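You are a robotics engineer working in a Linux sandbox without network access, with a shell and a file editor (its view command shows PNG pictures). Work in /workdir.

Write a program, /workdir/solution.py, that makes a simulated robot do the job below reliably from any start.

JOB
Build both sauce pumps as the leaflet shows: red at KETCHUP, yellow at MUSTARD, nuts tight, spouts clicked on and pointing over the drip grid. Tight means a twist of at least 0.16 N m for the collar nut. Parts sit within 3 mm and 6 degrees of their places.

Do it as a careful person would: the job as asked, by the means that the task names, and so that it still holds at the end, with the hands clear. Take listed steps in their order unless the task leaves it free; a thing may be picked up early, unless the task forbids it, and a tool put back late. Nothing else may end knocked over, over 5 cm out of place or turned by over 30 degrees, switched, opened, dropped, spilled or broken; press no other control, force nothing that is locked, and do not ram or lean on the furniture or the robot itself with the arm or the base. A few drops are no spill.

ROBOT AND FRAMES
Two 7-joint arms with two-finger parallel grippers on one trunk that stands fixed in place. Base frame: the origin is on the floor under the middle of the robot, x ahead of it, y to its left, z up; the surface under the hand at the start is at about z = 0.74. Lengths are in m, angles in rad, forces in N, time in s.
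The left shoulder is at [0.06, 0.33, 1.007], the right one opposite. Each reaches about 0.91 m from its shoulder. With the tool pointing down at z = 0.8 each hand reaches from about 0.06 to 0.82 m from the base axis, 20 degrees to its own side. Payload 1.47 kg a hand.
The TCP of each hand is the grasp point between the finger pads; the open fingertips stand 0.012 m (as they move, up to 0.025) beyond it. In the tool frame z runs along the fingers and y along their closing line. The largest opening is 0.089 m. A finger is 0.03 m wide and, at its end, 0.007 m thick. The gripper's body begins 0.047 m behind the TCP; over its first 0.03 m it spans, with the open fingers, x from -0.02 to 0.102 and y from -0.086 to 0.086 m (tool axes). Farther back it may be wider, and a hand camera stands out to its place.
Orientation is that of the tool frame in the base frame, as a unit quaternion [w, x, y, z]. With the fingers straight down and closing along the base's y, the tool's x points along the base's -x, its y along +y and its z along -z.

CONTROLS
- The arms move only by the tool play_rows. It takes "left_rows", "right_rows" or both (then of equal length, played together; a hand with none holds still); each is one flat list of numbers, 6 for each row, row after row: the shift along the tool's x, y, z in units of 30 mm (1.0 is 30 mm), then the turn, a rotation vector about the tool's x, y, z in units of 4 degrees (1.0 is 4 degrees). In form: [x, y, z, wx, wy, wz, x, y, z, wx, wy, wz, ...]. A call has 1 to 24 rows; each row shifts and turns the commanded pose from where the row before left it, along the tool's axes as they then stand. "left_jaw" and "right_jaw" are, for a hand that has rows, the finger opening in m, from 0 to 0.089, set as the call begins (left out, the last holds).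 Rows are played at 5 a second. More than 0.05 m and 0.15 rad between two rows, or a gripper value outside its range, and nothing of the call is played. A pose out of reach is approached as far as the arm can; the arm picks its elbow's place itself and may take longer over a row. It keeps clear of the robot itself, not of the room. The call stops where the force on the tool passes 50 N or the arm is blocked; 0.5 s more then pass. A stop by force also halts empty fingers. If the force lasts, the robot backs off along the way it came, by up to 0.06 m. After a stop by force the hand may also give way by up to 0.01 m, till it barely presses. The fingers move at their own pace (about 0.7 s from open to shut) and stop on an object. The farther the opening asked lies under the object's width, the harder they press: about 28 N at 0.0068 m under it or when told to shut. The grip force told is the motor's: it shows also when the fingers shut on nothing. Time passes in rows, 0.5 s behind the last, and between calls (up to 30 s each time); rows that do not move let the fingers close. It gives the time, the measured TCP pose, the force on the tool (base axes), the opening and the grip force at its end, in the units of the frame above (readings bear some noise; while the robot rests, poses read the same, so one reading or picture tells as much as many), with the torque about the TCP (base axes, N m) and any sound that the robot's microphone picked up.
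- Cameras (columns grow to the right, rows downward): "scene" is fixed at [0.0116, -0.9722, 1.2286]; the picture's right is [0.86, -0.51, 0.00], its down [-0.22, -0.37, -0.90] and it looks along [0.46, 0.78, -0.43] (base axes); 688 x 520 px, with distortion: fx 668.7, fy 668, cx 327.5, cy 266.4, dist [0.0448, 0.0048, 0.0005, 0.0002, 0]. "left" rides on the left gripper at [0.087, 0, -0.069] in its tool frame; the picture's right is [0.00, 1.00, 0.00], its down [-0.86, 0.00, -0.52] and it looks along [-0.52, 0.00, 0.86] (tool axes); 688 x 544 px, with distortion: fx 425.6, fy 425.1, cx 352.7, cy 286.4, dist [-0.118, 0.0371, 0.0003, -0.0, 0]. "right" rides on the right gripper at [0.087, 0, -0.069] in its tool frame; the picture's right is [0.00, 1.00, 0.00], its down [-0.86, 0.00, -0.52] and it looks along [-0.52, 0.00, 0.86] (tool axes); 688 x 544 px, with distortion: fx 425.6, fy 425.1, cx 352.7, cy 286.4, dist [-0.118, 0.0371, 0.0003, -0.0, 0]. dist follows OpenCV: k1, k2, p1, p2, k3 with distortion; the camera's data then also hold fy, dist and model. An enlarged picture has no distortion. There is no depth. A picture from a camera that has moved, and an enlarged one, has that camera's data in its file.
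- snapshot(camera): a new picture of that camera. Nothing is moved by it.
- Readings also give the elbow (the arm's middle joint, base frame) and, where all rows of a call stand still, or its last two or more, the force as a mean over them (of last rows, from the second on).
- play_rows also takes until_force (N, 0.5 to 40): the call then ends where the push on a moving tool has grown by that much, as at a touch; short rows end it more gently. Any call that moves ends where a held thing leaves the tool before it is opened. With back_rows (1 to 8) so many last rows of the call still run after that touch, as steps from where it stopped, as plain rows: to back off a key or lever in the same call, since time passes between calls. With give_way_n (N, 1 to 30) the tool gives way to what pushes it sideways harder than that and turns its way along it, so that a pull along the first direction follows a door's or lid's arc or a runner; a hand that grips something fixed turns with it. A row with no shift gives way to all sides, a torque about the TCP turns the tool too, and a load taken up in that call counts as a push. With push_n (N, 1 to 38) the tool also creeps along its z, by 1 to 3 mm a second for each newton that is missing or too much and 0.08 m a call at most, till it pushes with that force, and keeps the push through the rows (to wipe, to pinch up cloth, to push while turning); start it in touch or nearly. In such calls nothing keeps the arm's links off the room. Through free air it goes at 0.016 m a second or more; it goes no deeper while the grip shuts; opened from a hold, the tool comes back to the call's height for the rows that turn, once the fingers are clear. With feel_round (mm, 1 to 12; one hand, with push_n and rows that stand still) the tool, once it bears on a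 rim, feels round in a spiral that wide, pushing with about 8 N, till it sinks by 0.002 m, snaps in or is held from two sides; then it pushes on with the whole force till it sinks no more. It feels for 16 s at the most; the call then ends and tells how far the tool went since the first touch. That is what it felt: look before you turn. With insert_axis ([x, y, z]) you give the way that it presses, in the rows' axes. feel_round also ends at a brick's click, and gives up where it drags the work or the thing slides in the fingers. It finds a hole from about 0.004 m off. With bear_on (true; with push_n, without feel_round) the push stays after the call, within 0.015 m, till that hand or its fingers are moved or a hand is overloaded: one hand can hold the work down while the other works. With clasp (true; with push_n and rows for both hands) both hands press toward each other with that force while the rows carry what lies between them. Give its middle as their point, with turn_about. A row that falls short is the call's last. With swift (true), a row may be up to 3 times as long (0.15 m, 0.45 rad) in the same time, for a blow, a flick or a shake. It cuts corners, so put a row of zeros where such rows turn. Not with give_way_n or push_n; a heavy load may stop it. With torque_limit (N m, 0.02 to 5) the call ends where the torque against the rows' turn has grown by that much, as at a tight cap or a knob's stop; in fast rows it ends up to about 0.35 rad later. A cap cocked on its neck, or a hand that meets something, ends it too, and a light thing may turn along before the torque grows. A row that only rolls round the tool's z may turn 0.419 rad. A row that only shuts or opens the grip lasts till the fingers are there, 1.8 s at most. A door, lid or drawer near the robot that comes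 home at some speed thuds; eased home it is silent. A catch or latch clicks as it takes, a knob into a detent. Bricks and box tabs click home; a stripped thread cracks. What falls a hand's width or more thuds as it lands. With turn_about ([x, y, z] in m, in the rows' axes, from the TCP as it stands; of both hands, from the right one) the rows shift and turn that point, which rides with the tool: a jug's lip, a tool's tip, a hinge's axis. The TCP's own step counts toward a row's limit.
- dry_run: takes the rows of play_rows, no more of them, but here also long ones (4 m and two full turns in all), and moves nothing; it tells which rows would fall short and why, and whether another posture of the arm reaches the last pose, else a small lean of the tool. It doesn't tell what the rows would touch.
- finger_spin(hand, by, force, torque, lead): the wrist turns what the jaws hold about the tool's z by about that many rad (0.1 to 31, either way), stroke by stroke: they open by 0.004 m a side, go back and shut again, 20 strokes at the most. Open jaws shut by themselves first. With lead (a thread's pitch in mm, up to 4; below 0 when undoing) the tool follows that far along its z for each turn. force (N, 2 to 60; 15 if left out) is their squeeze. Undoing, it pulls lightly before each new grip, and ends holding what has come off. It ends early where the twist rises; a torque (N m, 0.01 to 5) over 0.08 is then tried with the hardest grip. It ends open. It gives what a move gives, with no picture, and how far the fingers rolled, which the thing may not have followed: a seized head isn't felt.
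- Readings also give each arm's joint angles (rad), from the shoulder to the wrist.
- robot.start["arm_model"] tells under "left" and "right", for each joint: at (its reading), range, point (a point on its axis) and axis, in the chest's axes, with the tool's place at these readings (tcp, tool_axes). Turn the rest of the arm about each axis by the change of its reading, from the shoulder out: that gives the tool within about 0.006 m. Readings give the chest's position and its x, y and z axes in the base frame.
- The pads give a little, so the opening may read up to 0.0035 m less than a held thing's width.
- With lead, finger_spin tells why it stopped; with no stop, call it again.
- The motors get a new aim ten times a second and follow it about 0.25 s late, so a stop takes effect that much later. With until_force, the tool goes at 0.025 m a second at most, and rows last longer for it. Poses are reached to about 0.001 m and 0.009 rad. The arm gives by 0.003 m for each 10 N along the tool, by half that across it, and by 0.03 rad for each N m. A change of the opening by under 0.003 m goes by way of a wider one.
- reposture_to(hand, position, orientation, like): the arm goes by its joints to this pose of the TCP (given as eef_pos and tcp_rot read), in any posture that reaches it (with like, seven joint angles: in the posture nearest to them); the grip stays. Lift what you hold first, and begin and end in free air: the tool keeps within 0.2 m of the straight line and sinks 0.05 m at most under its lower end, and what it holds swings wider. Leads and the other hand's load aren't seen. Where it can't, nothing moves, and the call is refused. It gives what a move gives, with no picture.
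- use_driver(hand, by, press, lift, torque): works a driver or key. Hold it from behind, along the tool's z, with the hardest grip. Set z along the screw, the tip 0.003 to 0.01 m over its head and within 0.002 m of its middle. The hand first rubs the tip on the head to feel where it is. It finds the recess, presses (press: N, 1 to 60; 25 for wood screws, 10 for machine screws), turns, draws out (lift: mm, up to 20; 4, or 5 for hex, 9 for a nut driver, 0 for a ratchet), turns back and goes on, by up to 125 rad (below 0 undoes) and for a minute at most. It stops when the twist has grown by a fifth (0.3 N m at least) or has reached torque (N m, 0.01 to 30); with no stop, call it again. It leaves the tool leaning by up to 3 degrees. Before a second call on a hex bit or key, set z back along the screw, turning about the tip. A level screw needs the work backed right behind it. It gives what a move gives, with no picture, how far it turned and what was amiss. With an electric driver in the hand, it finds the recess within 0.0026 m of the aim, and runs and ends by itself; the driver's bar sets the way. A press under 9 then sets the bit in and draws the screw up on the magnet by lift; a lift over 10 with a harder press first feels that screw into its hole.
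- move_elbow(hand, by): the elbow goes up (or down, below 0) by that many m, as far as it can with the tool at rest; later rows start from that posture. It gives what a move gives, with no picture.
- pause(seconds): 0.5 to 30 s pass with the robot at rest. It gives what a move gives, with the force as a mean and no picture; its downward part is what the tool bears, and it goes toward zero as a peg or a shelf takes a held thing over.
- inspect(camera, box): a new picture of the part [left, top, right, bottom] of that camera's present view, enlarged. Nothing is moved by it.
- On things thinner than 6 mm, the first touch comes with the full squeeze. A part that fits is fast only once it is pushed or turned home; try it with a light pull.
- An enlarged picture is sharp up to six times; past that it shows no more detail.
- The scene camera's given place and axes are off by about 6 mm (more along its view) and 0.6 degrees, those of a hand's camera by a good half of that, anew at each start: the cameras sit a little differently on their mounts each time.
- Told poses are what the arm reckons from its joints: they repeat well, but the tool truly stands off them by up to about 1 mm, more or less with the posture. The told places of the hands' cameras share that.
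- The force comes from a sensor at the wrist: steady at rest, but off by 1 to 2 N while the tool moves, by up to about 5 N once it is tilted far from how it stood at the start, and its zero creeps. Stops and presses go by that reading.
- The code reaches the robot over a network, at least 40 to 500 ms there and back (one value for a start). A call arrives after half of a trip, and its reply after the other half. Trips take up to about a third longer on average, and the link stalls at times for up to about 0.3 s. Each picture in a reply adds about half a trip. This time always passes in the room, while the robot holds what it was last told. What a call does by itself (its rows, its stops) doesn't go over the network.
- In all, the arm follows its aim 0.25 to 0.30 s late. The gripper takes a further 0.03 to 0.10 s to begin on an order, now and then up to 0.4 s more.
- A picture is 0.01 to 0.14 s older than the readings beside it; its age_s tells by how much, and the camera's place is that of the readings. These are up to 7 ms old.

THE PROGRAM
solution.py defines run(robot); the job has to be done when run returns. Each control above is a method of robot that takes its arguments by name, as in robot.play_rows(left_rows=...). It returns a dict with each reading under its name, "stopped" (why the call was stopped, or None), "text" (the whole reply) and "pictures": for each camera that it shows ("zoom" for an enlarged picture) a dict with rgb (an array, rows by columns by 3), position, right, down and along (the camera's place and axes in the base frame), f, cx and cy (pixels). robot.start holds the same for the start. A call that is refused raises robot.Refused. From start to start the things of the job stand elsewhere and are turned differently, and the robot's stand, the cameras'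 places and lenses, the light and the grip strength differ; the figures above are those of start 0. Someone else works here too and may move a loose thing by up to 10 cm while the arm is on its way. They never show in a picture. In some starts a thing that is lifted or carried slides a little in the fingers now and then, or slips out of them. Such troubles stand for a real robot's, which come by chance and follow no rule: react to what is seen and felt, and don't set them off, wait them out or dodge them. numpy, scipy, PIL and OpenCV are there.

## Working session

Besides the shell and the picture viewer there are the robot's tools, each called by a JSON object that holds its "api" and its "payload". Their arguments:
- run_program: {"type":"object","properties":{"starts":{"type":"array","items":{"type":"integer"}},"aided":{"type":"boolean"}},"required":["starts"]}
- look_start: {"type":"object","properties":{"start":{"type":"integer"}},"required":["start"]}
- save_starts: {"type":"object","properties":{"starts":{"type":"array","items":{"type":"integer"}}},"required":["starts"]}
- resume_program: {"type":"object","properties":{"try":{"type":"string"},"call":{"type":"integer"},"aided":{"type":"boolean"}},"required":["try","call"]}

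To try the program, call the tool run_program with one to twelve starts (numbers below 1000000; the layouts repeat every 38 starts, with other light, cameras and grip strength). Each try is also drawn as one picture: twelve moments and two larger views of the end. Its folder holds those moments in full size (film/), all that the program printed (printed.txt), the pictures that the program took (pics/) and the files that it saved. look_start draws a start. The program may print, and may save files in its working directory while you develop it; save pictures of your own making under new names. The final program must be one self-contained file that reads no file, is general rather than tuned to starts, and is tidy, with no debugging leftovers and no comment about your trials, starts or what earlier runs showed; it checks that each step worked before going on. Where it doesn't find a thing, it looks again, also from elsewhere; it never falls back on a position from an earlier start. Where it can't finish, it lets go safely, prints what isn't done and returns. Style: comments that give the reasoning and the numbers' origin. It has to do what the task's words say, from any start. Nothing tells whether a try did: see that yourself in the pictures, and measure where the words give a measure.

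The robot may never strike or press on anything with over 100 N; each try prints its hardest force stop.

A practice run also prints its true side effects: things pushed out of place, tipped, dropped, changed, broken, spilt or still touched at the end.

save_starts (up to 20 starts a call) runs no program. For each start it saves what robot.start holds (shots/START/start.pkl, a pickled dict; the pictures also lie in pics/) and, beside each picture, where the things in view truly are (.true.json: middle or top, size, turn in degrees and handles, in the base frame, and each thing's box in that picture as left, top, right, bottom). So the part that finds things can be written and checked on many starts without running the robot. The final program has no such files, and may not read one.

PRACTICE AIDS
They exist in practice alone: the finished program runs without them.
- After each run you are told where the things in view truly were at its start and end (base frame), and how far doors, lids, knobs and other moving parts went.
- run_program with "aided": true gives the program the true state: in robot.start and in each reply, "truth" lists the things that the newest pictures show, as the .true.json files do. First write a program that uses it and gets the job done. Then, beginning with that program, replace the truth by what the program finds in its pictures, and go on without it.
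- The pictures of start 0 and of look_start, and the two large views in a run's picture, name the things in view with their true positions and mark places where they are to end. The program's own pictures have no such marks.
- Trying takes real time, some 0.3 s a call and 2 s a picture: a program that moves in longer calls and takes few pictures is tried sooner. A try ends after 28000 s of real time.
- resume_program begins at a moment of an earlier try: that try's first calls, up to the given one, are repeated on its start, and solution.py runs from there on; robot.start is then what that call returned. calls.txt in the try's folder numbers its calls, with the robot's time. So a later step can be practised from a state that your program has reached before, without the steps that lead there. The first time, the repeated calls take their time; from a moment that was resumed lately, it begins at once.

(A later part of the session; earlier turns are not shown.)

```bash
cd /workdir; cat src/i_job.py
```

```text
# ---------------------------------------------------------------- the job

# The leaflet's steps in their order.  on: what the part is centred on.  Then the height of its
# foot over the table where it can first touch, where the fingers let go, and where it rests.
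# Ball and spring are let go at the cylinder's mouth, which is narrower than a finger.
Step = namedtuple('Step', 'on entry release rest')
STEPS = {
    'grid': Step('stand', 66, 8, 8),
    'jar': Step('stand', 66, 8, 8),
    'lid': Step('jar', 108, 101, 101),
    'cylinder': Step('lid', 123, 31, 31),
    'ball': Step('cylinder', 143, 143.5, 35),
    'spring': Step('cylinder', 143, 110.5, 36.5),
    'plunger': Step('cylinder', 143, 92, 92),
    'nut': Step('plunger', 192, 143.5, 135),
    'ring': Step('plunger', 192, 148.5, 148.5),
    'spout': Step('plunger', 192, 180, 180),
}
NUT_HOME = TABLE + 0.1295  # the nut's foot once it is screwed down
NUT_PITCH = 0.002
PATIENCE = 6               # setbacks at one step before it is given up
PATIENCE = 3  #DBG
TIGHT = 0.18               # N m; the task's 0.16 and the wrist sensor's noise




class Pump:
    def __init__(self, colour, x):
        self.colour, self.x = colour, x  # its well's place along the stand
        self.parts = {}


class Job(Worker):
    def __init__(self, robot):
        super().__init__(robot)
        self.pumps, self.done, self.last_seen = [], [], None

    @property
    def stand(self):
        return self.bench.all('stand')[0]

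    def read_labels(self, views):
        """KETCHUP is printed on red and MUSTARD on yellow, on the wall in front of each well."""
        stand, votes = self.stand.pose, 0
        for look_again in (False, True):
            if look_again:
                front = stand @ [0, -0.2, 0]
                views = self.overlook(min(self.hands, key=lambda h: apart(h.shoulder, front)), *front[:2], 0.35)
            for side in (-1, 1):
                label = stand @ (lattice(side * WELL_X + spread(36, 4), [-31], [37, 46, 55]) * MM)
                for view in self.bench.views_of(views, label.mean(0) - 0.004 * stand.R[:, 1]):
                    rgb = view.colours(label)
                    votes += side * (is_colour('red', rgb).sum() - is_colour('yellow', rgb).sum())
            log('labels', votes)  #DBG
            if abs(votes) > 30:
                self.pumps = [Pump('red', np.sign(votes) * WELL_X), Pump('yellow', -np.sign(votes) * WELL_X)]
                return
        raise Setback('the labels on the stand could not be read')

    def seat(self, kind, pump, height):
        """A part's pose at that height over its seat: on what it goes into, as last measured."""
        stand, base = self.stand.pose, pump.parts.get(STEPS[kind].on)
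        point = stand @ (np.array([0, RECESS_Y, 0] if kind == 'grid' else [pump.x, WELL_Y, 0]) * MM)
        R = stand.R @ turn(-np.pi / 2 * UP) if kind == 'spout' else stand.R
        return Pose(base.pose @ (base.shape.height * UP) if base else point, R).at_height(TABLE + height * MM)

    def goal(self, kind, pump):
        step = STEPS[kind]
        return Place(self.seat(kind, pump, step.release), (step.entry - step.release + 14) * MM)

    def loose(self, kind, colour=None):
        return [t for t in self.bench.all(kind) if not t.pump and t.colour in (None, colour or t.colour)]

    # Taking and setting down.

    def pick(self, thing, route):
        hand, grip = route.hand, GRIPS[thing.kind]
        if not self.measure(hand, thing, (thing.pose @ spun(route.first_spin) @ route.grasp).R):
            self.forget(thing)
            raise Setback(f'the {thing} is not where it was seen')
        pose = thing.pose @ spun(route.first_spin) @ route.grasp
        above = pose.shifted((thing.shape.height - grip.tips[0] * MM + 0.01) * UP)
        self.go(hand, above, route.opening)
        if hand.lower(pose) and hand.pose.p[2] > pose.p[2] + 0.0025:
            hand.move(above)
            raise Setback(f'the fingers met something at the {thing}')
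        hand.set_jaw(0.0)
        if abs(hand.width - grip.width * MM) > 0.003:
            hand.set_jaw(route.opening)
            hand.move(above)
            raise Setback(f'the fingers did not close on the {thing}')
        # The fingers centre the part along their closing line; along the pads it stays put.
        hand.hold = hand.pose.inverse() @ thing.pose @ spun(route.first_spin)
        hand.hold.p[1] = route.grasp.inverse().p[1]
        hand.thing = thing
        self.bench.things.remove(thing)
        self.memorise(hand)
        hand.move(hand.target.shifted(0.035 * UP))  # clear of the trays' rims and holders

    def let_go(self, hand, opening):
        thing, hand.thing = hand.thing, None
        thing.pose = hand.pose @ hand.hold
        self.bench.things.append(thing)
        hand.set_jaw(opening)
        hand.move(hand.target.shifted((thing.shape.height - GRIPS[thing.kind].tips[0] * MM + 0.012) * UP))

    def forget(self, thing):
        self.bench.things.remove(thing)
        self.last_seen = thing.pose.p

    def set_down(self, hand, pose, opening):
        """Stand the held part at a free place."""
        thing = hand.thing
        self.go(hand, pose.shifted(0.035 * UP) @ hand.hold.inverse())
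        self.gauge(hand)
        goal = pose @ hand.hold.inverse()
        hand.move(goal.shifted(0.02 * UP))
        hand.lower(goal.shifted(-0.0015 * UP), 3.0)
        self.let_go(hand, opening)
        thing.pose = pose

    def foresee(self, kind):
        """A planner for the table as it will be once that step is done."""
        kinds = list(STEPS)[:list(STEPS).index(kind) + 1]
        built = [Thing(k, self.seat(k, pump, STEPS[k].rest)) for k in kinds for pump in self.pumps]
        return Planner(Bench([t for t in self.bench.things if t.kind not in kinds] + built), self.hands)

    def hemmed_in(self, steps):
        """A part to move now, because the growing pumps will make it, or one behind it, hard to reach."""
        for kind in steps:
            later = self.foresee(kind)
            for thing in self.loose(kind):
                then = later.route(thing, Place(thing.pose), None)
                if not then or then.cost > 2.5:
                    now = self.planner.route(thing, Place(thing.pose), None)
                    if now and (not then or now.cost < then.cost - 1):
                        return thing
                    if not then and (other := self.planner.blocker(thing)):
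                        return other

    def relay(self, thing, pump):
        """Move a part to where a hand can take it in a way that suits its seat."""
        pump = next((p for p in self.pumps if p.colour == thing.colour), pump)
        plan = self.planner.relay(thing, self.goal(thing.kind, pump), self.foresee(thing.kind))
        if not plan:
            raise Setback(f'no hand can move the {thing}')
        _, spot, route = plan
        log(f'RELAY {thing}', thing.pose, '->', spot.pose, route.hand.side, route.grasp, round(plan[0], 2))  #DBG
        self.pick(thing, route)
        self.set_down(route.hand, spot.pose @ spun(route.last_spin), route.opening)

    # Building.

    def insert(self, pump, route):
        """Measure what the held part goes into, and lower it there."""
        hand, kind = route.hand, route.hand.thing.kind
        step, spin = STEPS[kind], spun(route.last_spin)
        base = pump.parts.get(step.on, self.stand)
        for _ in range(3 if hand.likeness else 1):  # a part that can't be gauged is better gripped anew
            seat = self.seat(kind, pump, step.entry) @ spin
            if not self.measure(hand, base, (seat @ route.grasp).R, seat.p if kind != 'grid' else seat.at_height(0.755).p):
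                raise Setback(f'the {base} is not where it was seen')
            self.gauge(hand)
            goal = self.goal(kind, pump)
            home = goal.pose @ spin @ hand.hold.inverse()
            self.go(hand, home.shifted(goal.rise * UP))
            log('  above', hand.pose @ hand.hold, versus(hand.thing, hand.pose @ hand.hold))  #DBG
            hand.clicked = False
            if self.press_home(hand, hand.aimed(home)):
                for force in (10.0, 20.0) if kind == 'spout' else ():
                    if not hand.clicked:
                        hand.lower(hand.target.shifted(-0.01 * UP), force, 0.01)
                return self.centre(hand, pump)
            hand.move(hand.target.at_height(home.p[2] + goal.rise))
        raise Setback(f'the {hand.thing} does not go in')

    def press_home(self, hand, home):
        """Down to the pose.  A part that catches is lifted clear and tried where its seat is
        then likeliest; sliding would only drag the loose parts below along."""
        kind, goal = hand.thing.kind, home
        beyond = {'ball': 0.0, 'spring': 0.0, 'nut': 0.008, 'spout': 0.006}.get(kind, 0.0015)
        guard = 6.0 if kind in ('grid', 'jar', 'lid') else 3.0  # more would tip a tall part in the fingers
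        play = 0.0014 if kind == 'cylinder' else 0.0009          # from how far off a part finds its way in
        sense = 1 if STEPS[kind].on == 'plunger' else -1        # a hole goes toward what it bears on, a peg away
        offsets = lattice(spread(0.0036, 0.0003), spread(0.0036, 0.0003), [0])
        odds, finds = np.exp(-(apart(offsets, 0) / 0.002) ** 2), np.exp(-(apart(offsets[:, None], offsets) / play) ** 4)
        hand.follow([], still=4)
        for attempt in range(12):
            idle = hand.force, hand.moment
            hand.lower(goal.shifted(-beyond * UP), guard, 0.016 if attempt else 0.032)
            left = hand.pose.p[2] - home.p[2]
            if left < 0.002:
                log(f'  depth left {left * 1e3:.1f} after {attempt}', ((hand.pose.p - home.p) * 1e3)[:2].round(1))  #DBG
                return True
            if kind == 'cylinder' and 0.07 < left < 0.089:
                # It catches on a step inside the lid; 89.3 mm from home only its narrow nose is in there.
                log(f'  stir {left * 1e3:.1f}', ((hand.pose.p - home.p) * 1e3)[:2].round(1))  #DBG
                hand.stir(goal.shifted(0.0893 * UP))
                continue
            hand.follow([hand.target.shifted(-0.0015 * UP)], still=4)
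            # The wrist tells to about 8 mm where the part bears, and so on which side the seat lies.
            side = sense * np.cross(UP, hand.torque_about((hand.pose @ hand.hold).p, *idle)) / max((hand.force - idle[0])[2], 3.0)
            log(f'  caught {left * 1e3:.1f}', ((hand.pose.p - home.p) * 1e3)[:2].round(1), (hand.force - idle[0]).round(1), (side * 1e3)[:2].round())  #DBG
            ways = offsets - (hand.pose.p - home.p) * [1, 1, 0]
            odds *= (1.1 - finds[apart(ways, 0).argmin()]) * np.exp(unit(ways) @ side / max(0.012, np.linalg.norm(side) / 1.5))
            goal = home.shifted(offsets[(finds @ odds).argmax()])
            clear = hand.target.p[2] + 0.007
            hand.follow([hand.target.at_height(clear), goal.at_height(clear)], still=4)
        return False

    def centre(self, hand, pump):
        """Jar, lid and cylinder each have 1.5 mm of play; keep that from adding up."""
        off = (self.seat('jar', pump, 0).p - (hand.pose @ hand.hold).p) * [1, 1, 0]
        if hand.thing.kind not in ('grid', 'ball', 'spring') and np.linalg.norm(off) > 0.001:
            hand.lower(hand.target.shifted(off), 3.0, 0.005)

    def look_into(self, hand, pump):
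        """What lies in a pump's cylinder.  From above, the ball is a plain disc with a glint over
        twice as bright as the floor round it; the spring, mirrored in that disc, mottles it."""
        mouth = self.seat('ball', pump, STEPS['ball'].entry)
        R = aim(hand.bearing(mouth.p), CAMERA_TILT)
        self.go(hand, Pose(mouth.p + 0.17 * UP - R @ CAMERA, R))
        view = hand.look(mouth.p + lattice([-0.02, 0.02], [-0.02, 0.02], [0]))
        ball = self.seat('ball', pump, STEPS['ball'].rest + 8).p
        core, disc, floor = (view.colours(ball + np.kron(np.linspace(*radii, 12)[:, None], level(np.arange(90) * np.pi / 45)) * MM).mean(1)
                             for radii in ((0, 3), (3.5, 6), (9.8, 10.8)))
        glint, mottling = np.percentile(core, 99) / np.median(floor), np.ptp(np.percentile(disc, [10, 90])) / np.median(disc)
        log(f'  bore c{view.number} glint {glint:.2f} disc {np.median(disc) / np.median(floor):.2f} mottling {mottling:.2f}'); note(kind='bore', pose=mouth, what='bore')  #DBG
        return [] if glint < 1.5 else ['ball'] if mottling < 0.22 else ['ball', 'spring']

    def check_seat(self, hand, thing, pump):
        """Whether a picture, from here or from another side, shows the part where it belongs."""
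        seat = self.seat(thing.kind, pump, STEPS[thing.kind].rest)
        if thing.kind in ('ball', 'spring'):
            thing.pose = seat
            return thing.kind in self.look_into(hand, pump)
        for R in (hand.pose.R, aim(hand.bearing(seat.p) - np.copysign(1.0, -hand.roll(hand.pose)), 0.2)):
            thing.pose = seat
            seen = self.measure(hand, thing, R)
            log('  seat', seen, ((thing.pose.p - seat.p) * 1e3).round(1), 'well', ((thing.pose.p - self.seat('jar', pump, 0).p) * 1e3)[:2].round(1), round(np.degrees(wrap(thing.pose.yaw - seat.yaw)), 1))  #DBG
            if seen and apart(thing.pose.p, seat.p) < 0.005 and abs(wrap(thing.pose.yaw - seat.yaw)) < 0.07:
                if thing.kind == 'cylinder': pump.parts['cylinder'] = thing; self.look_into(hand, pump); del pump.parts['cylinder']  #DBG
                return True
        return False

    def choose(self, kind, pump):
        """The loose part that is the handiest for this pump, and its route if there is a direct one."""
        others = [p for p in self.pumps if p is not pump and kind not in p.parts and kind != 'grid']
        options = []
        for thing in self.loose(kind, pump.colour):
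            route = self.planner.route(thing, Place(thing.pose), self.goal(kind, pump), GRIPS[kind].lean)
            cost = route.cost if route else 5.0
            for other in others if not thing.colour else ():  # mind what that leaves for the other pump
                rival = self.planner.route(thing, Place(thing.pose), self.goal(kind, other), GRIPS[kind].lean)
                cost -= rival.cost if rival else 5.0
            options.append((cost, thing, route))
        if not options:
            raise Setback(f'no {kind} was found')
        return min(options, key=lambda option: option[0])[1:]

    def fit_part(self, kind, pump):
        if kind in ('jar', 'cylinder', 'plunger') and not any(kind in p.parts for p in self.pumps):  # these add height
            while thing := self.hemmed_in(list(STEPS)[list(STEPS).index(kind) + 1:]):
                self.relay(thing, pump)
        thing, route = self.choose(kind, pump)
        if not route:
            reachable = self.planner.route(thing, Place(thing.pose), None)
            return self.relay(thing if reachable else self.planner.blocker(thing) or thing, pump)
        log(f'ROUTE {thing}', thing.pose, route.hand.side, route.grasp, f'cost {route.cost:.2f} opening {route.opening}')  #DBG
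        self.pick(thing, route)
        self.insert(pump, route)
        self.let_go(route.hand, route.opening)
        if not self.check_seat(route.hand, thing, pump):
            self.forget(thing)
            raise Setback(f'the {thing} is not on its seat')
        thing.pump, pump.parts[kind] = pump, thing

    # The collar nut.  The cylinder is not keyed to the lid and turns along unless it is pressed
    # down, and the nut slides in a grip from 20 N on.  So the fingertips turn it from on top.

    def strokes(self, nut):
        """A hand, and the longest clockwise run of poses in which its fingertips stand on the nut."""
        top = nut.pose @ (nut.shape.height * UP)
        for tilt in (0.0, 0.1, 0.2, 0.3, 0.45):
            for hand in sorted(self.hands, key=lambda h: apart(h.shoulder, top)):
                room, runs = self.planner.room(hand, 0.029, nut, nut.pose), [[]]
                for heading in hand.bearing(top) + np.arange(1.7, -1.7, -0.14):
                    R = aim(heading, tilt)
                    pose = Pose(top - R @ [-0.015 * (tilt > 0), 0, fingertip(0.029)], R)
                    if hand.reaches(pose.shifted(0.01 * UP)) and room(pose) > 0.005:
                        runs[-1].append(pose)
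                    else:
                        runs.append([])
                if max(map(len, runs)) > 10:
                    return hand, max(runs, key=len)
        raise Setback('no hand has room to turn the nut')

    def twist(self, hand, start, angles, pushes):
        """One stroke under a push.  Gives the nut's height at its end and the twist then felt."""
        idle = hand.force, hand.moment
        if not hand.lower(start.shifted(-0.02 * UP), 3.0):
            raise Setback('the fingertips did not find the nut')
        touch = hand.target
        for push in pushes:
            # A push bends the arm outward; give way by its 1.3 N/mm so as not to shove the stand.
            sideways_force = (hand.force - idle[0]) * [1, 1, 0]
            hand.follow([hand.target.shifted(np.clip(sideways_force / 1300, -0.004, 0.004))], still=2, push_n=push)
        tips = np.array([-0.015 * (start.R[2, 0] > 0.05), 0, fingertip(hand.width)])
        hand.follow([hand.target.turned(-a * UP, hand.target @ tips) for a in angles], still=0, push_n=pushes[-1])
        axis = hand.pose @ tips
        felt = hand.torque_about(axis, *idle)[2]
        # The push has taken the command about 0.7 mm deeper for each newton; unbend the same way.
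        hand.target = hand.target.shifted(-0.0007 * pushes[-1] * UP)
        end = touch.turned(-angles[-1] * UP, touch @ tips)
        hand.follow(between(hand.target, end, 0.01) + [end.shifted(0.01 * UP)])
        if hand.stopped:
            hand.move(end.shifted(0.01 * UP))
        log(f'  stroke foot {axis[2] - 0.019:.4f} twist {felt:.3f}', axis, [(t['name'][-3:], t['centre'], t['yaw']) for t in TRUTH if apart(np.array(t['centre']), axis) < 0.02 and t['name'][-3:] in ('nut', 'der', 'lid')])  #DBG
        return axis[2] - SHAPES['nut'].height, felt

    def tighten(self, pump):
        nut = pump.parts['nut']
        hand, poses = self.strokes(nut)
        start, foot, sweep = poses[0], nut.pose.p[2], 0.14 * (len(poses) - 1)
        log('NUT', hand.side, start, sweep)  #DBG
        self.go(hand, start.shifted(0.055 * UP), 0.029)  # over the plunger's rod
        hand.move(start.shifted(0.012 * UP))
        axis, before, down, pressed = nut.pose.p, np.inf, False, 0
        for _ in range(int(45 / sweep)):  # it is down after three turns; allow for seven
            hover = start.shifted((foot - nut.pose.p[2] + 0.008) * UP)
            back = (hover.yaw - hand.target.yaw + 0.5) % (2 * np.pi) - 0.5
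            hand.follow([hover.turned(-a * UP, axis) for a in np.linspace(back, 0, int(abs(back) / 0.13) + 2)])
            if down:
                foot, felt = self.twist(hand, hover, np.arange(1, 25) * 0.04, (12, 24, 36, 36))
                pressed += felt > TIGHT
            else:
                foot, felt = self.twist(hand, hover, np.arange(1, len(poses)) * 0.14, (12, 12))
                stalled = before - foot < 0.5 * NUT_PITCH * sweep / (2 * np.pi)
                before, down = foot, foot < NUT_HOME + 0.003 * stalled
            if pressed == 2:
                break
        hand.move(hand.target.shifted(0.055 * UP))
        nut.pose = nut.pose.at_height(foot)
        if pressed < 2:
            raise Setback('the nut does not come tight')
        nut.pose = nut.pose.at_height(NUT_HOME)
        pump.parts['tight nut'] = nut
        self.follow_stand(hand)
        self.measure(hand, nut, hand.pose.R)
        log('  off the well', ((nut.pose.p - self.seat('jar', pump, 0).p) * 1e3).round(1))  #DBG

    def follow_stand(self, hand):
        """The stand stands loose, and all that is built goes where it goes."""
        before, recess = self.stand.pose, self.seat('grid', self.pumps[0], 15).p
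        if self.measure(hand, self.stand, aim(hand.bearing(recess), 0.4), recess):
            for thing in self.bench.things:
                if thing.pump:
                    thing.pose = self.stand.pose @ before.inverse() @ thing.pose

    # Going on after a setback.

    def empty_hands(self):
        for hand in self.hands:
            if hand.thing and hand.width < 0.5 * GRIPS[hand.thing.kind].width * MM:
                hand.thing, self.last_seen = None, hand.pose.p
                hand.move(hand.target.shifted(0.03 * UP))
            if hand.thing:
                opening = GRIPS[hand.thing.kind].openings[-1] * MM
                hand.thing.pose = hand.pose @ hand.hold
                for spot in self.planner.spots(hand.thing, hand.pose.p):
                    spin = self.planner.best_spin(hand, hand.thing, spot, hand.hold.inverse(), opening)[1]
                    if spin is not None:
                        self.set_down(hand, spot.pose @ spun(spin), opening)
                        break

    def recover(self):
        self.empty_hands()
        if self.last_seen is not None:
            near, self.last_seen = self.last_seen, None
            self.search(near)

    def achieve(self, name, pump, action, *arguments):
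        """Repeat an action until the pump has that part.  A round may only clear the way."""
        log(f'STEP {name} {pump.colour} c{CALLS[0]} cpu {time.process_time():.0f} wall {time.time() - T0:.0f}'); checkpoint(self)  #DBG
        setbacks = 0
        for _ in range(15):
            if name in pump.parts or setbacks == PATIENCE:
                break
            try:
                self.recover()
                action(*arguments)
            except Setback as setback:
                log('SETBACK', setback)  #DBG
                print(f'{name} of the {pump.colour} pump: {setback}')
                setbacks += 1
        if name not in pump.parts:
            raise Setback(f'gave up on the {name} of the {pump.colour} pump')

    def build(self):
        if not self.pumps:
            views = self.take_stock()
            if self.bench.missing():
                self.search()
            if not self.bench.all('stand'):
                raise Setback('the stand was not found')
            self.read_labels(views)
        for kind in STEPS:
            for pump in self.pumps[:1] if kind == 'grid' else self.pumps:
                self.achieve(kind, pump, self.fit_part, kind, pump)
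                if kind == 'nut':
                    self.achieve('tight nut', pump, self.tighten, pump)


def checkpoint(job):  #DBG
    plain = lambda t: dict(kind=t.kind, p=t.pose.p, R=t.pose.R, colour=t.colour, pump=t.pump and t.pump.colour, solids=[(s.pose.p, s.pose.R, s.half, s.is_round) for s in t.shape.solids] if t.kind in ('tray', 'leaflet') else None)  #DBG
    pickle.dump(dict(calls=CALLS[0], things=[plain(t) for t in job.bench.things], pumps=[(p.colour, p.x, list(p.parts)) for p in job.pumps], mounts=[h.mount for h in job.hands], parked=[h.side for h in job.parked]), open(f'state{CALLS[0]}.pkl', 'wb'))  #DBG
def restore(job, S):  #DBG
    CALLS[0] = S['calls']; job.pumps = [Pump(c, x) for c, x, _ in S['pumps']]; job.parked = [h for h in job.hands if h.side in S['parked']]  #DBG
    for h, m in zip(job.hands, S['mounts']): h.mount = m  #DBG
    for d in S['things']:  #DBG
        t = Thing(d['kind'], Pose(d['p'], d['R']), d['colour'], d['solids'] and Shape([Solid(Pose(p, R), h, r) for p, R, h, r in d['solids']], [])); job.bench.things.append(t)  #DBG
        for p, (_, _, names) in zip(job.pumps, S['pumps']):  #DBG
            if d['pump'] == p.colour: t.pump = p; p.parts.update({n: t for n in names if n.split()[-1] == t.kind})  #DBG
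RESUME = None  #DBG
def run(robot):
    if RESUME:  #DBG
        robot.start = pickle.load(open(RESUME.rsplit('/', 1)[0] + '/start.pkl', 'rb'))  #DBG
    pickle.dump(dict(robot.start), open('start.pkl', 'wb'))  #DBG
    job = Job(robot)
    if RESUME:  #DBG
        restore(job, pickle.load(open(RESUME, 'rb'))); r = job.hands[0].call('pause', seconds=0.5); job.hands[1].read(r)  #DBG
    try:
        job.build()
        print('Both pumps are built.')
    except Setback as setback:
        print(f'Not done: {setback}.')
    except Exception: log(traceback.format_exc()); return  #DBG
    try:
        job.empty_hands()
        for hand in job.hands:
            job.park(hand)
    except Setback as setback:
        print(f'The hands are not put away: {setback}.')
    log('END', [list(p.parts) for p in job.pumps], f'cpu {time.process_time():.0f}')  #DBG
```

```bash
cd /workdir; cat dev/mk.sh dev/off2.py dev/show.py dev/sub.py dev/x2.py; ls dev runs
```

```text
#!/bin/bash
# mk.sh [resume-state-path] [experiment-file] | final
cd /workdir
if [ "$1" = final ]; then cat src/*.py | grep -v '#DBG$' > solution.py
else cat src/*.py $2 > solution.py; [ -n "$1" ] && sed -i "s|^RESUME = None|RESUME = '/workdir/$1'|" solution.py; fi
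python3 -m py_compile solution.py && wc -l solution.py
import glob, json, sys, os, re
sys.path.insert(0,'/workdir')
from mont import mont
os.chdir('/workdir')
for f in sorted(glob.glob('/workdir/src/*.py')): exec(compile(open(f).read(),f,'exec'))
def log(*a): print(*a)
STARTS=[0,1,2,3,4,5,6,7,9,10,17,18]
M0={'right':np.array([0.739,-0.783,-5.96,3.4842,-5.8495,-3.3948])*1e-3,'left':np.array([-1.3492,0.9469,7.3325,1.8042,1.0737,0.5131])*1e-3}
def loadv(f,mount=None):
    d=pickle.load(open(f,'rb'))
    if 'picture' in d:
        d['picture']['rgb']=cv2.imdecode(d['picture']['rgb'],1)
        v=View(d['picture'],d['mount'] if mount is None else mount); p,R,w=d['tool']; v.note=d.get('note')
    else:
        pos,ax=d['told']
        v=View(dict(rgb=cv2.imdecode(d['rgb'],1),position=pos,right=ax[:,0],down=ax[:,1],along=ax[:,2],f=d['f'][0],fy=d['f'][1],cx=d['c'][0],cy=d['c'][1],dist=d['dist']),np.zeros(6) if mount is None else mount)
        p,R,w=d['tool']
    v.tool=Pose(p,R); v.width=w; v.cover(finger_solids(w),v.tool); v.name=os.path.basename(f); v.side='left' if 'left' in v.name else 'right'
    return v
def runviews(s,pat='',run='021'): return [loadv(f) for f in sorted(glob.glob(f'/workdir/runs/{run}_start{s}/v*.pkl')) if re.search(pat,os.path.basename(f))]
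def runtruth(s,run='021'): return pickle.load(open(f'/workdir/runs/{run}_start{s}/truth.pkl','rb'))
def tfoot(t): return np.r_[t['centre'][:2], t['centre'][2]-t['size'][2]/2]
def draw(v,items,k=1,img=None):
    img=cv2.resize(v.rgb,None,fx=k,fy=k,interpolation=cv2.INTER_CUBIC) if img is None else img
    for shape,pose in items:
        for u,w in v.project(shape.outline(pose,v.eye)[:,:3]):
            if abs(u)<2000 and abs(w)<2000: cv2.circle(img,(int(round(((u+.5)*k-.5)*8)),int(round(((w+.5)*k-.5)*8))),5,(255,0,255),-1,cv2.LINE_AA,3)
    return img
def residuals(v,shape,pose):
    eye=pose.inverse()@v.eye; out=[]
    for e in shape.edges[:6]+[s.flanks(eye) for s in shape.flanks]:
        e=shape.visible(e,eye)
        if len(e)<3: out.append('-'); continue
        E=np.c_[pose@e[:,:3],e[:,3:]@pose.R.T]
        found,n,hit,clear=find_edges(v,E,3); px=v.project(E[:,:3])
        rad=unit(e[:,:3]*[1,1,0])@pose.R.T
        g=((v.project(E[:,:3]+1e-3*rad)-px)*n).sum(1); miss=((found-px)*n).sum(1)
        m=hit&(np.abs(g)>0.5)
        out.append(f'{np.median(miss[m]/g[m]):+.2f}±{np.std(miss[m]/g[m]):.2f}({m.sum()}/{clear.sum()})' if m.sum()>2 else '-')
    return ' '.join(out)
def calviews(s,pat=''):
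    M=pickle.load(open('/workdir/dev/mounts.pkl','rb')); vs=runviews(s,pat)
    for v in vs: v.remount(M[s,v.side])
    return vs
def rect(views,pose,hx,hy,z,res):
    xs,ys=spread(hx,res),spread(hy,res)[::-1]
    G=pose@np.stack(list(np.meshgrid(xs,ys))+[np.full((len(ys),len(xs)),z)],-1); tot=0; W=1e-6
    for v in views:
        rgb,ok=v.sample(v.project(G)); w=(ok*np.exp(-(apart(G,v.eye)/0.2)**2))[...,None]; tot=tot+rgb*w; W=W+w
    return tot/W
def ruler(img,hx,hy,res,step=0.01):
    img=np.ascontiguousarray(np.clip(img,0,255).astype(np.uint8)); H,W=img.shape[:2]
    for x in spread(hx,step):
        u=int(round(W//2+x/res)); cv2.line(img,(u,0),(u,6),(255,0,255),1)
        if round(x/step)%2==0: cv2.putText(img,str(round(x*1e3)),(u-10,18),0,0.35,(255,0,255))
    for y in spread(hy,step):
        w=int(round(H//2-y/res)); cv2.line(img,(0,w),(6,w),(255,0,255),1)
        if round(y/step)%2==0: cv2.putText(img,str(round(y*1e3)),(8,w+4),0,0.35,(255,0,255))
    return img
def tune(make,par,cases,leeway=[.01,.01,0,0,0,.05],iters=4,span=3,prior=1.0):
    """cases: (views,pose). make(**par)->Shape. Joint GN on params with per-case planar pose."""
    names=list(par); x=np.array([par[n] for n in names],float); x0=x.copy(); poses=[c[1] for c in cases]
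    def rows(S,eye): return np.concatenate(S.edges+[s.flanks(eye) for s in S.flanks])
    for it in range(iters):
        S=make(**dict(zip(names,x))); Sd=[make(**dict(zip(names,x+1e-6*d))) for d in np.eye(len(x))]
        H=np.eye(len(x))/prior**2; g=(x0-x)/prior**2; Q=[]
        for i,(vs,_) in enumerate(cases):
            poses[i],q=fit(vs,S,poses[i],leeway); P=poses[i]; Q.append(np.sort(q)[-2:].mean())
            n=len(x); Hc=np.zeros((n+6,n+6)); gc=np.zeros(n+6); Hc[n:,n:]=np.diag(1/(np.array(leeway)+1e-7)**2)
            for v in vs:
                eye=P.inverse()@v.eye; e=rows(S,eye); vis=~np.any([s.hides(e[:,:3],eye) for s in S.solids],0)
                E=np.c_[P@e[:,:3],e[:,3:]@P.R.T][vis]; f,nn,hit,_=find_edges(v,E,span if it<2 else 2); px=v.project(E[:,:3]); miss=((f-px)*nn).sum(1)
                J=[]
                for s2 in Sd:
                    e2=rows(s2,eye); J.append(((v.project(P@e2[vis,:3])-px)*nn).sum(1)/1e-6 if len(e2)==len(e) else 0*miss)
                J+=[((v.project(E[:,:3]+1e-5*m)-px)*nn).sum(1)/1e-5 for m in list(np.eye(3))+[np.cross(a,E[:,:3]-P.p) for a in np.eye(3)]]
                J=np.stack(J,1); w=hit/(1+(miss/(1.0 if it<2 else .6))**2); Hc+=J.T@(J*w[:,None]); gc+=J.T@(w*miss)
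            K=Hc[:n,n:]@np.linalg.inv(Hc[n:,n:]); H+=Hc[:n,:n]-K@Hc[n:,:n]; g+=gc[:n]-K@gc[n:]
        x=x+np.linalg.solve(H,g)
    print(' '.join(f'{n}={a:.2f}±{s:.2f}' for n,a,s in zip(names,x,np.sqrt(np.diag(np.linalg.inv(H))))),'q',np.round(np.percentile(Q,[0,50,100]),2))
    return dict(zip(names,x)),poses
_SH={}
def rundir(run): return run if str(run).startswith('/') else (glob.glob(f'/workdir/runs/{run}') + glob.glob(f'/workdir/runs/{run}*'))[0]
def shots(run):
    d=rundir(run)
    if d not in _SH: _SH[d]={s['call']:s for s in pickle.load(open(d+'/shots.pkl','rb'))}
    return _SH[d]
def shot(run,call):
    d=rundir(run); s=shots(run)[call]; fs=sorted([f for f in glob.glob(f'{d}/pics/*.png') if not os.path.basename(f).startswith('000')],key=lambda f:int(os.path.basename(f).split('_')[0])); f=fs[list(shots(run)).index(call)-len(shots(run))]
    P=json.load(open(f[:-4]+'.json')); P['rgb']=cv2.imread(f)[...,::-1].copy()
    v=View(P,s['mount']); v.tool=Pose(*s['tool'][:2]); v.width=s['tool'][2]; v.cover(finger_solids(v.width),v.tool); v.s=s; v.side=s['side']; v.number=call
    return v
def loadstate(run,call):
    S=pickle.load(open(f'{rundir(run)}/state{call}.pkl','rb'))
    class R: start=pickle.load(open(f'{rundir(run)}/start.pkl','rb'))
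    job=Job(R); restore(job,S); return job
exec(open('/workdir/dev/off2.py').read())
ims=[]
for a in sys.argv[1:]:
    run,c=a.split(':'); v=shot(run,int(c.rstrip('b'))); s=v.s
    P=Pose(*s['before' if c.endswith('b') else 'pose']) if 'pose' in s else None
    im=draw(v,[(SHAPES[s['kind']],P)] if P and s['kind'] in SHAPES else []); im=cv2.resize(im,None,fx=0.66,fy=0.66,interpolation=cv2.INTER_AREA); cv2.putText(im,a,(2,12),0,0.45,(255,0,255)); ims.append(im)
while len(ims)%3: ims.append(ims[0]*0)
cv2.imwrite('v/a.png',np.vstack([np.hstack(ims[i:i+3]) for i in range(0,len(ims),3)])[...,::-1])
def sub(f,*pairs):
    f='/workdir/src/'+f; s=open(f).read()
    for a,b in pairs:
        assert a in s,(f,a)
        s=s.replace(a,b)
    open(f,'w').write(s)
def cut(f,a,b,new):
    f='/workdir/src/'+f; s=open(f).read(); i=s.index(a); j=s.index(b,i) if b else len(s)
    open(f,'w').write(s[:i]+new+s[j:])

def drop(self, kind, pump, phase, chance):
    things = [t for t in self.loose(kind, pump.colour)]
    for thing in things:
        route = self.planner.route(thing, Place(thing.pose), self.goal(kind, self.pumps[0]), GRIPS[kind].lean) or self.planner.route(thing, Place(thing.pose), None)
        if route: break
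    else: return
    measure, memorise = self.measure, self.memorise
    self.measure = lambda *a: True; self.memorise = lambda *a: 0
    try: self.pick(thing, route)
    finally: self.measure, self.memorise = measure, memorise
    hand, pump = route.hand, self.pumps[0]
    step, spin = STEPS[kind], spun(route.last_spin)
    seat = self.seat(kind, pump, step.entry) @ spin
    base = pump.parts.get(step.on, self.stand)
    above = (seat @ hand.hold.inverse()).shifted(0.014 * UP)
    if not hand.reaches(above): phase = 'vantage'
    goal = above if phase == 'above' else self.vantage(hand, (seat @ route.grasp).R, seat.p, self.bench.as_seen(base, seat.p), base.pose)
    if phase == 'lift':
        hand.move(hand.target.shifted(0.03 * UP))
    else:
        self.go(hand, goal)
    log('DROP', thing, phase, hand.pose @ hand.hold)
    hand.thing = None
    if phase in ('transit', 'lift'):
        way = level(hand.bearing(hand.pose.p) + chance.choice([-1, 1]) * chance.uniform(1.3, 2))
        hand.follow([hand.target.shifted(0.025 * k * way + 0.003 * k * UP) for k in (1, 2, 3)], still=0)
        hand.follow([hand.target.shifted(-0.025 * k * way) for k in (1, 2, 3)], jaw=route.opening)
    else:
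        hand.follow([], route.opening, still=3)
    hand.move(hand.target.shifted(0.05 * UP))
    return hand.pose.p

def pictures(self, near):
    hand = min(self.hands, key=lambda h: apart(h.shoulder, near) + 0.15 * (h in self.parked))
    log('PICS', CALLS[0], near)
    for x, y, _ in near + 0.1 * level(hand.bearing(near) + np.array([1, 3, 5, 7]) * np.pi / 4):
        if self.overlook(hand, x, y, 0.33):
            hand.call('pause', seconds=0.5); note(truth=list(TRUTH), what='after', near=near)
    log('TRUE', [(t['name'], t['centre'], t.get('tilt', 0)) for t in TRUTH]); checkpoint(self)

def build(self):
    views = self.take_stock(); self.read_labels(views)
    chance = np.random.default_rng(int(self.stand.pose.p[0] * 1e3))
    red, yellow = self.pumps
    def attempt(f, *a):
        try: return f(*a)
        except Setback as s:
            log('SETBACK', s)
            try: self.empty_hands()
            except Setback as s: log('SETBACK', s)
    def fall(kind, pump, phases=('transit', 'vantage', 'vantage', 'lift')):
        return attempt(drop, self, kind, pump, chance.choice(phases), chance)
    def fit(kind):
        self.last_seen = None
        for _ in range(2):
            if kind not in red.parts: attempt(self.fit_part, kind, red)
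    self.hemmed_in = lambda steps: None
    middle = self.stand.pose @ [0, -0.03, 0]
    for group in (['grid', '+jar', 'jar'], ['lid', '+lid', 'cylinder', '+cylinder'], ['ball', 'ball', 'spring', 'spring', 'plunger', '+plunger'], ['nut', 'nut', 'ring', 'ring', 'spout', '-spout']):
        spots = []
        for k in group:
            if k[0] == '+': fit(k[1:])
            else: spots.append(fall(k.strip('-'), red if k[0] == '-' else yellow, ('transit', 'vantage', 'vantage', 'lift') + ('above',) * (k in ('spring', 'ring', 'nut', '-spout'))))
        attempt(pictures, self, middle)
    for hand in self.hands:
        for x, y in ((0.45, 0.15), (0.68, 0.15), (0.68, 0.35), (0.45, 0.35)):
            if attempt(self.overlook, hand, x, np.sign(hand.shoulder[1]) * y - 0.08, 0.4):
                hand.call('pause', seconds=0.5); note(truth=list(TRUTH), what='end')
    checkpoint(self)
Job.build = build
dev:
avg.pkl
base.py
cal1.py
core0.py
d0_left.npy
d0_right.npy
e1.py
e10.py
e11.py
e12.py
e13.py
e14.py
e15.py
e16.py
e17.py
e2.py
e3.py
e4.py
e5.py
e6.py
e7.py
e8.py
e9.py
lay.py
lg.sh
log.txt
m1.py
mk.sh
mounts.pkl
mounts46.35.pkl
mounts46.5.pkl
mv.py
off.py
off2.py
show.py
sub.py
t1.py
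t10.py
t11.py
t12.py
t13.py
t14.py
t15.py
t16.py
t17.py
t18.py
t19.py
t2.py
t20.py
t21.py
t22.py
t3.py
t4.py
t5.py
t6.py
t7.py
t8.py
t9.py
tools.py
vis0.py
x0.py
x1.py
x2.py

runs:
002_start0
003_start0
004_start0
005_start0
006_start0
006_start10
006_start17
007_start0
008_start0
008_start17
009_start0
010_start0
011_start0
012_start0
013_start0
014_start0
015_start0
016_start0
017_start0
018_start0
019_start0
020_start0
021_start0
021_start1
021_start10
021_start17
021_start18
021_start2
021_start3
021_start4
021_start5
021_start6
021_start7
021_start9
022_start0
022_start2
022_start9
023_start9
024_start1
024_start11
024_start13
024_start14
024_start17
024_start3
024_start5
024_start9
025_start9
026_start9
027_start1
027_start11
027_start13
027_start2
028_start11
028_start4
028_start6
028_start7
029_start4
030_start4
031_start4
032_start4
033_start4
034_start13
034_start2
034_start9
```

```bash
cd /workdir; grep -h "^STEP\|^END\|SETBACK" runs/028_start4/log.txt | cut -c1-150; tail -n 25 runs/034_start13/printed.txt | cut -c1-300; ls runs/034_start13 | head -30; ls runs/034_start13/pics | wc -l; grep -h "slipped\|left the tool" runs/02[4-9]*/log.txt runs/03*/log.txt | cut -c1-220 | head -30
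```

```text
STEP grid red c78 cpu 55 wall 193
STEP jar red c107 cpu 58 wall 253
STEP jar yellow c211 cpu 71 wall 431
STEP lid red c243 cpu 74 wall 479
STEP lid yellow c273 cpu 78 wall 530
STEP cylinder red c302 cpu 81 wall 566
SETBACK the cylinder does not go in
STEP cylinder yellow c508 cpu 92 wall 920
STEP ball red c540 cpu 94 wall 967
STEP ball yellow c562 cpu 97 wall 995
STEP spring red c583 cpu 98 wall 1032
STEP spring yellow c612 cpu 99 wall 1093
STEP plunger red c635 cpu 101 wall 1145
STEP plunger yellow c666 cpu 105 wall 1223
STEP nut red c698 cpu 108 wall 1305
STEP tight nut red c728 cpu 112 wall 1395
STEP nut yellow c814 cpu 114 wall 1890
STEP tight nut yellow c845 cpu 117 wall 1984
STEP ring red c931 cpu 120 wall 2383
STEP ring yellow c965 cpu 123 wall 2436
STEP spout red c994 cpu 126 wall 2478
STEP spout yellow c1025 cpu 131 wall 2524
END [['grid', 'jar', 'lid', 'cylinder', 'ball', 'spring', 'plunger', 'nut', 'tight nut', 'ring', 'spout'], ['jar', 'lid', 'cylinder', 'ball', 'spring'
Both pumps are built.
calls.txt
film
film.png
log.txt
pics
printed.txt
shots.pkl
solution.py
start.pkl
state144.pkl
state222.pkl
state627.pkl
state691.pkl
state724.pkl
162
    c589 1025.7 r play rows=2 [575.4 -38.1 914.1 y71.8 t1.5] w28.1 f [0.5 0.  1.1] mz-0.01 q3=0.2 q7=-0.7 stopped in row 2 (right hand): the held thing left the tool; the commanded pose is now the measured one
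SETBACK the right hand was stopped: stopped in row 2 (right hand): the held thing left the tool; the commanded pose is now the measured one
    c612 1071.3 r play rows=2 [577.5 -37.4 914.2 y72.2 t1.6] w28.1 f [0.7 0.2 0.7] mz-0.02 q3=-0.1 q7=-0.7 stopped in row 2 (right hand): the held thing left the tool; the commanded pose is now the measured one
SETBACK the right hand was stopped: stopped in row 2 (right hand): the held thing left the tool; the commanded pose is now the measured one
    c170 424.9 r play rows=15 force=4.0 [539.9 -51.3 824.8 y3.0 t0.6] w0.0 f [-0.1  0.6 -0.7] mz-0.02 q3=0.0 q7=0.5 stopped in row 7 (right hand): the held thing left the tool; the commanded pose is now the measured one
SETBACK the grid slipped out of the fingers
    c575 804.0 r play rows=2 [615.8 -100.5 914.5 y65.0 t1.2] w28.5 f [0.8 0.  0.7] mz-0.02 q3=0.1 q7=-0.7 stopped in row 2 (right hand): the held thing left the tool; the commanded pose is now the measured one
SETBACK the right hand was stopped: stopped in row 2 (right hand): the held thing left the tool; the commanded pose is now the measured one
    c598 845.0 r play rows=10 [619.6 -102.9 914.0 y76.0 t0.7] w28.1 f [0.4 0.6 0.6] mz0.00 q3=-0.0 q7=-0.9 stopped in row 5 (right hand): the held thing left the tool; the commanded pose is now the measured one
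    c608 861.7 r play rows=3 [613.4 -102.7 923.6 y64.7 t1.7] w28.5 f [-0.1 -0.1  1.7] mz-0.02 q3=-0.0 q7=-0.7 stopped in row 3 (right hand): the held thing left the tool; the commanded pose is now the measured one
SETBACK the right hand was stopped: stopped in row 3 (right hand): the held thing left the tool; the commanded pose is now the measured one
SETBACK the cylinder slipped out of the fingers
    c343 591.0 l play rows=2 [719.3 277.5 907.9 y-0.1 t17.0] w0.0 f [0.3 0.1 0.8] mz0.01 q3=0.0 q7=0.1 stopped in row 1 (left hand): the held thing left the tool; the commanded pose is now the measured one
SETBACK the left hand was stopped: stopped in row 1 (left hand): the held thing left the tool; the commanded pose is now the measured one
    c101 161.9 r play rows=4 [427.9 -84.9 850.7 y118.2 t0.6] w0.0 f [-0.1  0.1  0.3] mz0.01 q3=0.2 q7=-1.5 stopped in row 4 (right hand): the held thing left the tool; the commanded pose is now the measured one
SETBACK the grid slipped out of the fingers
    c584 1001.9 r play rows=5 [664.4 -188.2 915.8 y55.7 t0.0] w28.4 f [ 0.4 -0.4  0.2] mz0.02 q3=0.1 q7=-0.7 stopped in row 5 (right hand): the held thing left the tool; the commanded pose is now the measured one
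    c593 1021.3 r play rows=5 [664.0 -187.9 916.5 y55.5 t0.3] w28.4 f [ 0.6 -0.6  0.1] mz0.01 q3=0.1 q7=-0.7 stopped in row 5 (right hand): the held thing left the tool; the commanded pose is now the measured one
    c602 1040.7 r play rows=5 [664.3 -187.9 918.4 y55.5 t0.1] w28.4 f [ 0.4 -0.2  0.2] mz0.01 q3=0.1 q7=-0.7 stopped in row 5 (right hand): the held thing left the tool; the commanded pose is now the measured one
    c611 1060.2 r play rows=5 [664.5 -188.2 915.7 y55.7 t0.2] w28.4 f [ 0.4 -0.3  0.6] mz0.00 q3=0.1 q7=-0.7 stopped in row 5 (right hand): the held thing left the tool; the commanded pose is now the measured one
    c620 1079.6 r play rows=5 [664.2 -188.2 916.2 y55.8 t0.3] w28.4 f [ 0.4 -0.4  0.9] mz0.02 q3=0.1 q7=-0.7 stopped in row 5 (right hand): the held thing left the tool; the commanded pose is now the measured one
    c629 1098.8 r play rows=5 [662.9 -188.4 913.0 y55.5 t0.2] w28.4 f [-0.3 -0.7  1.7] mz0.01 q3=0.1 q7=-0.7 stopped in row 5 (right hand): the held thing left the tool; the commanded pose is now the measured one
    c638 1118.2 r play rows=5 [664.3 -188.8 915.1 y55.9 t0.1] w28.4 f [ 0.5 -0.4  0.5] mz0.02 q3=0.1 q7=-0.7 stopped in row 5 (right hand): the held thing left the tool; the commanded pose is now the measured one
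    c720 1292.3 r play rows=5 [546.5 -173.3 919.8 y59.7 t0.1] w28.4 f [ 0.6 -0.9  0.9] mz0.02 q3=0.1 q7=-0.7 stopped in row 5 (right hand): the held thing left the tool; the commanded pose is now the measured one
    c729 1311.9 r play rows=5 [544.0 -173.7 916.1 y60.4 t0.1] w28.4 f [ 0.6 -1.1  0.9] mz0.02 q3=0.1 q7=-0.7 stopped in row 5 (right hand): the held thing left the tool; the commanded pose is now the measured one
    c738 1331.2 r play rows=5 [544.0 -174.0 916.8 y60.3 t0.1] w28.4 f [ 0.6 -0.8  0.7] mz0.01 q3=0.1 q7=-0.7 stopped in row 5 (right hand): the held thing left the tool; the commanded pose is now the measured one
    c747 1350.4 r play rows=5 [546.1 -173.6 919.6 y60.4 t0.2] w28.4 f [ 0.6 -0.7  0.9] mz0.02 q3=0.1 q7=-0.7 stopped in row 5 (right hand): the held thing left the tool; the commanded pose is now the measured one
    c630 893.9 r play rows=3 n=12 [615.7 -141.3 915.6 y116.1 t0.2] w29.1 f [-0.4 -0.1  1.5] mz0.01 q3=0.3 q7=-1.6 stopped in row 3 (right hand): the held thing left the tool; the commanded pose is now the measured one
    c672 998.7 r play rows=3 n=12 [615.8 -142.2 915.1 y115.5 t0.7] w29.1 f [-0.1 -0.1  1.7] mz0.02 q3=0.3 q7=-1.6 stopped in row 3 (right hand): the held thing left the tool; the commanded pose is now the measured one
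    c370 608.2 r play rows=5 [678.0 -65.2 984.9 y29.9 t0.2] w0.0 f [ 0.2 -0.1  0. ] mz-0.01 q3=0.0 q7=-0.1 stopped in row 5 (right hand): the held thing left the tool; the commanded pose is now the measured one
```

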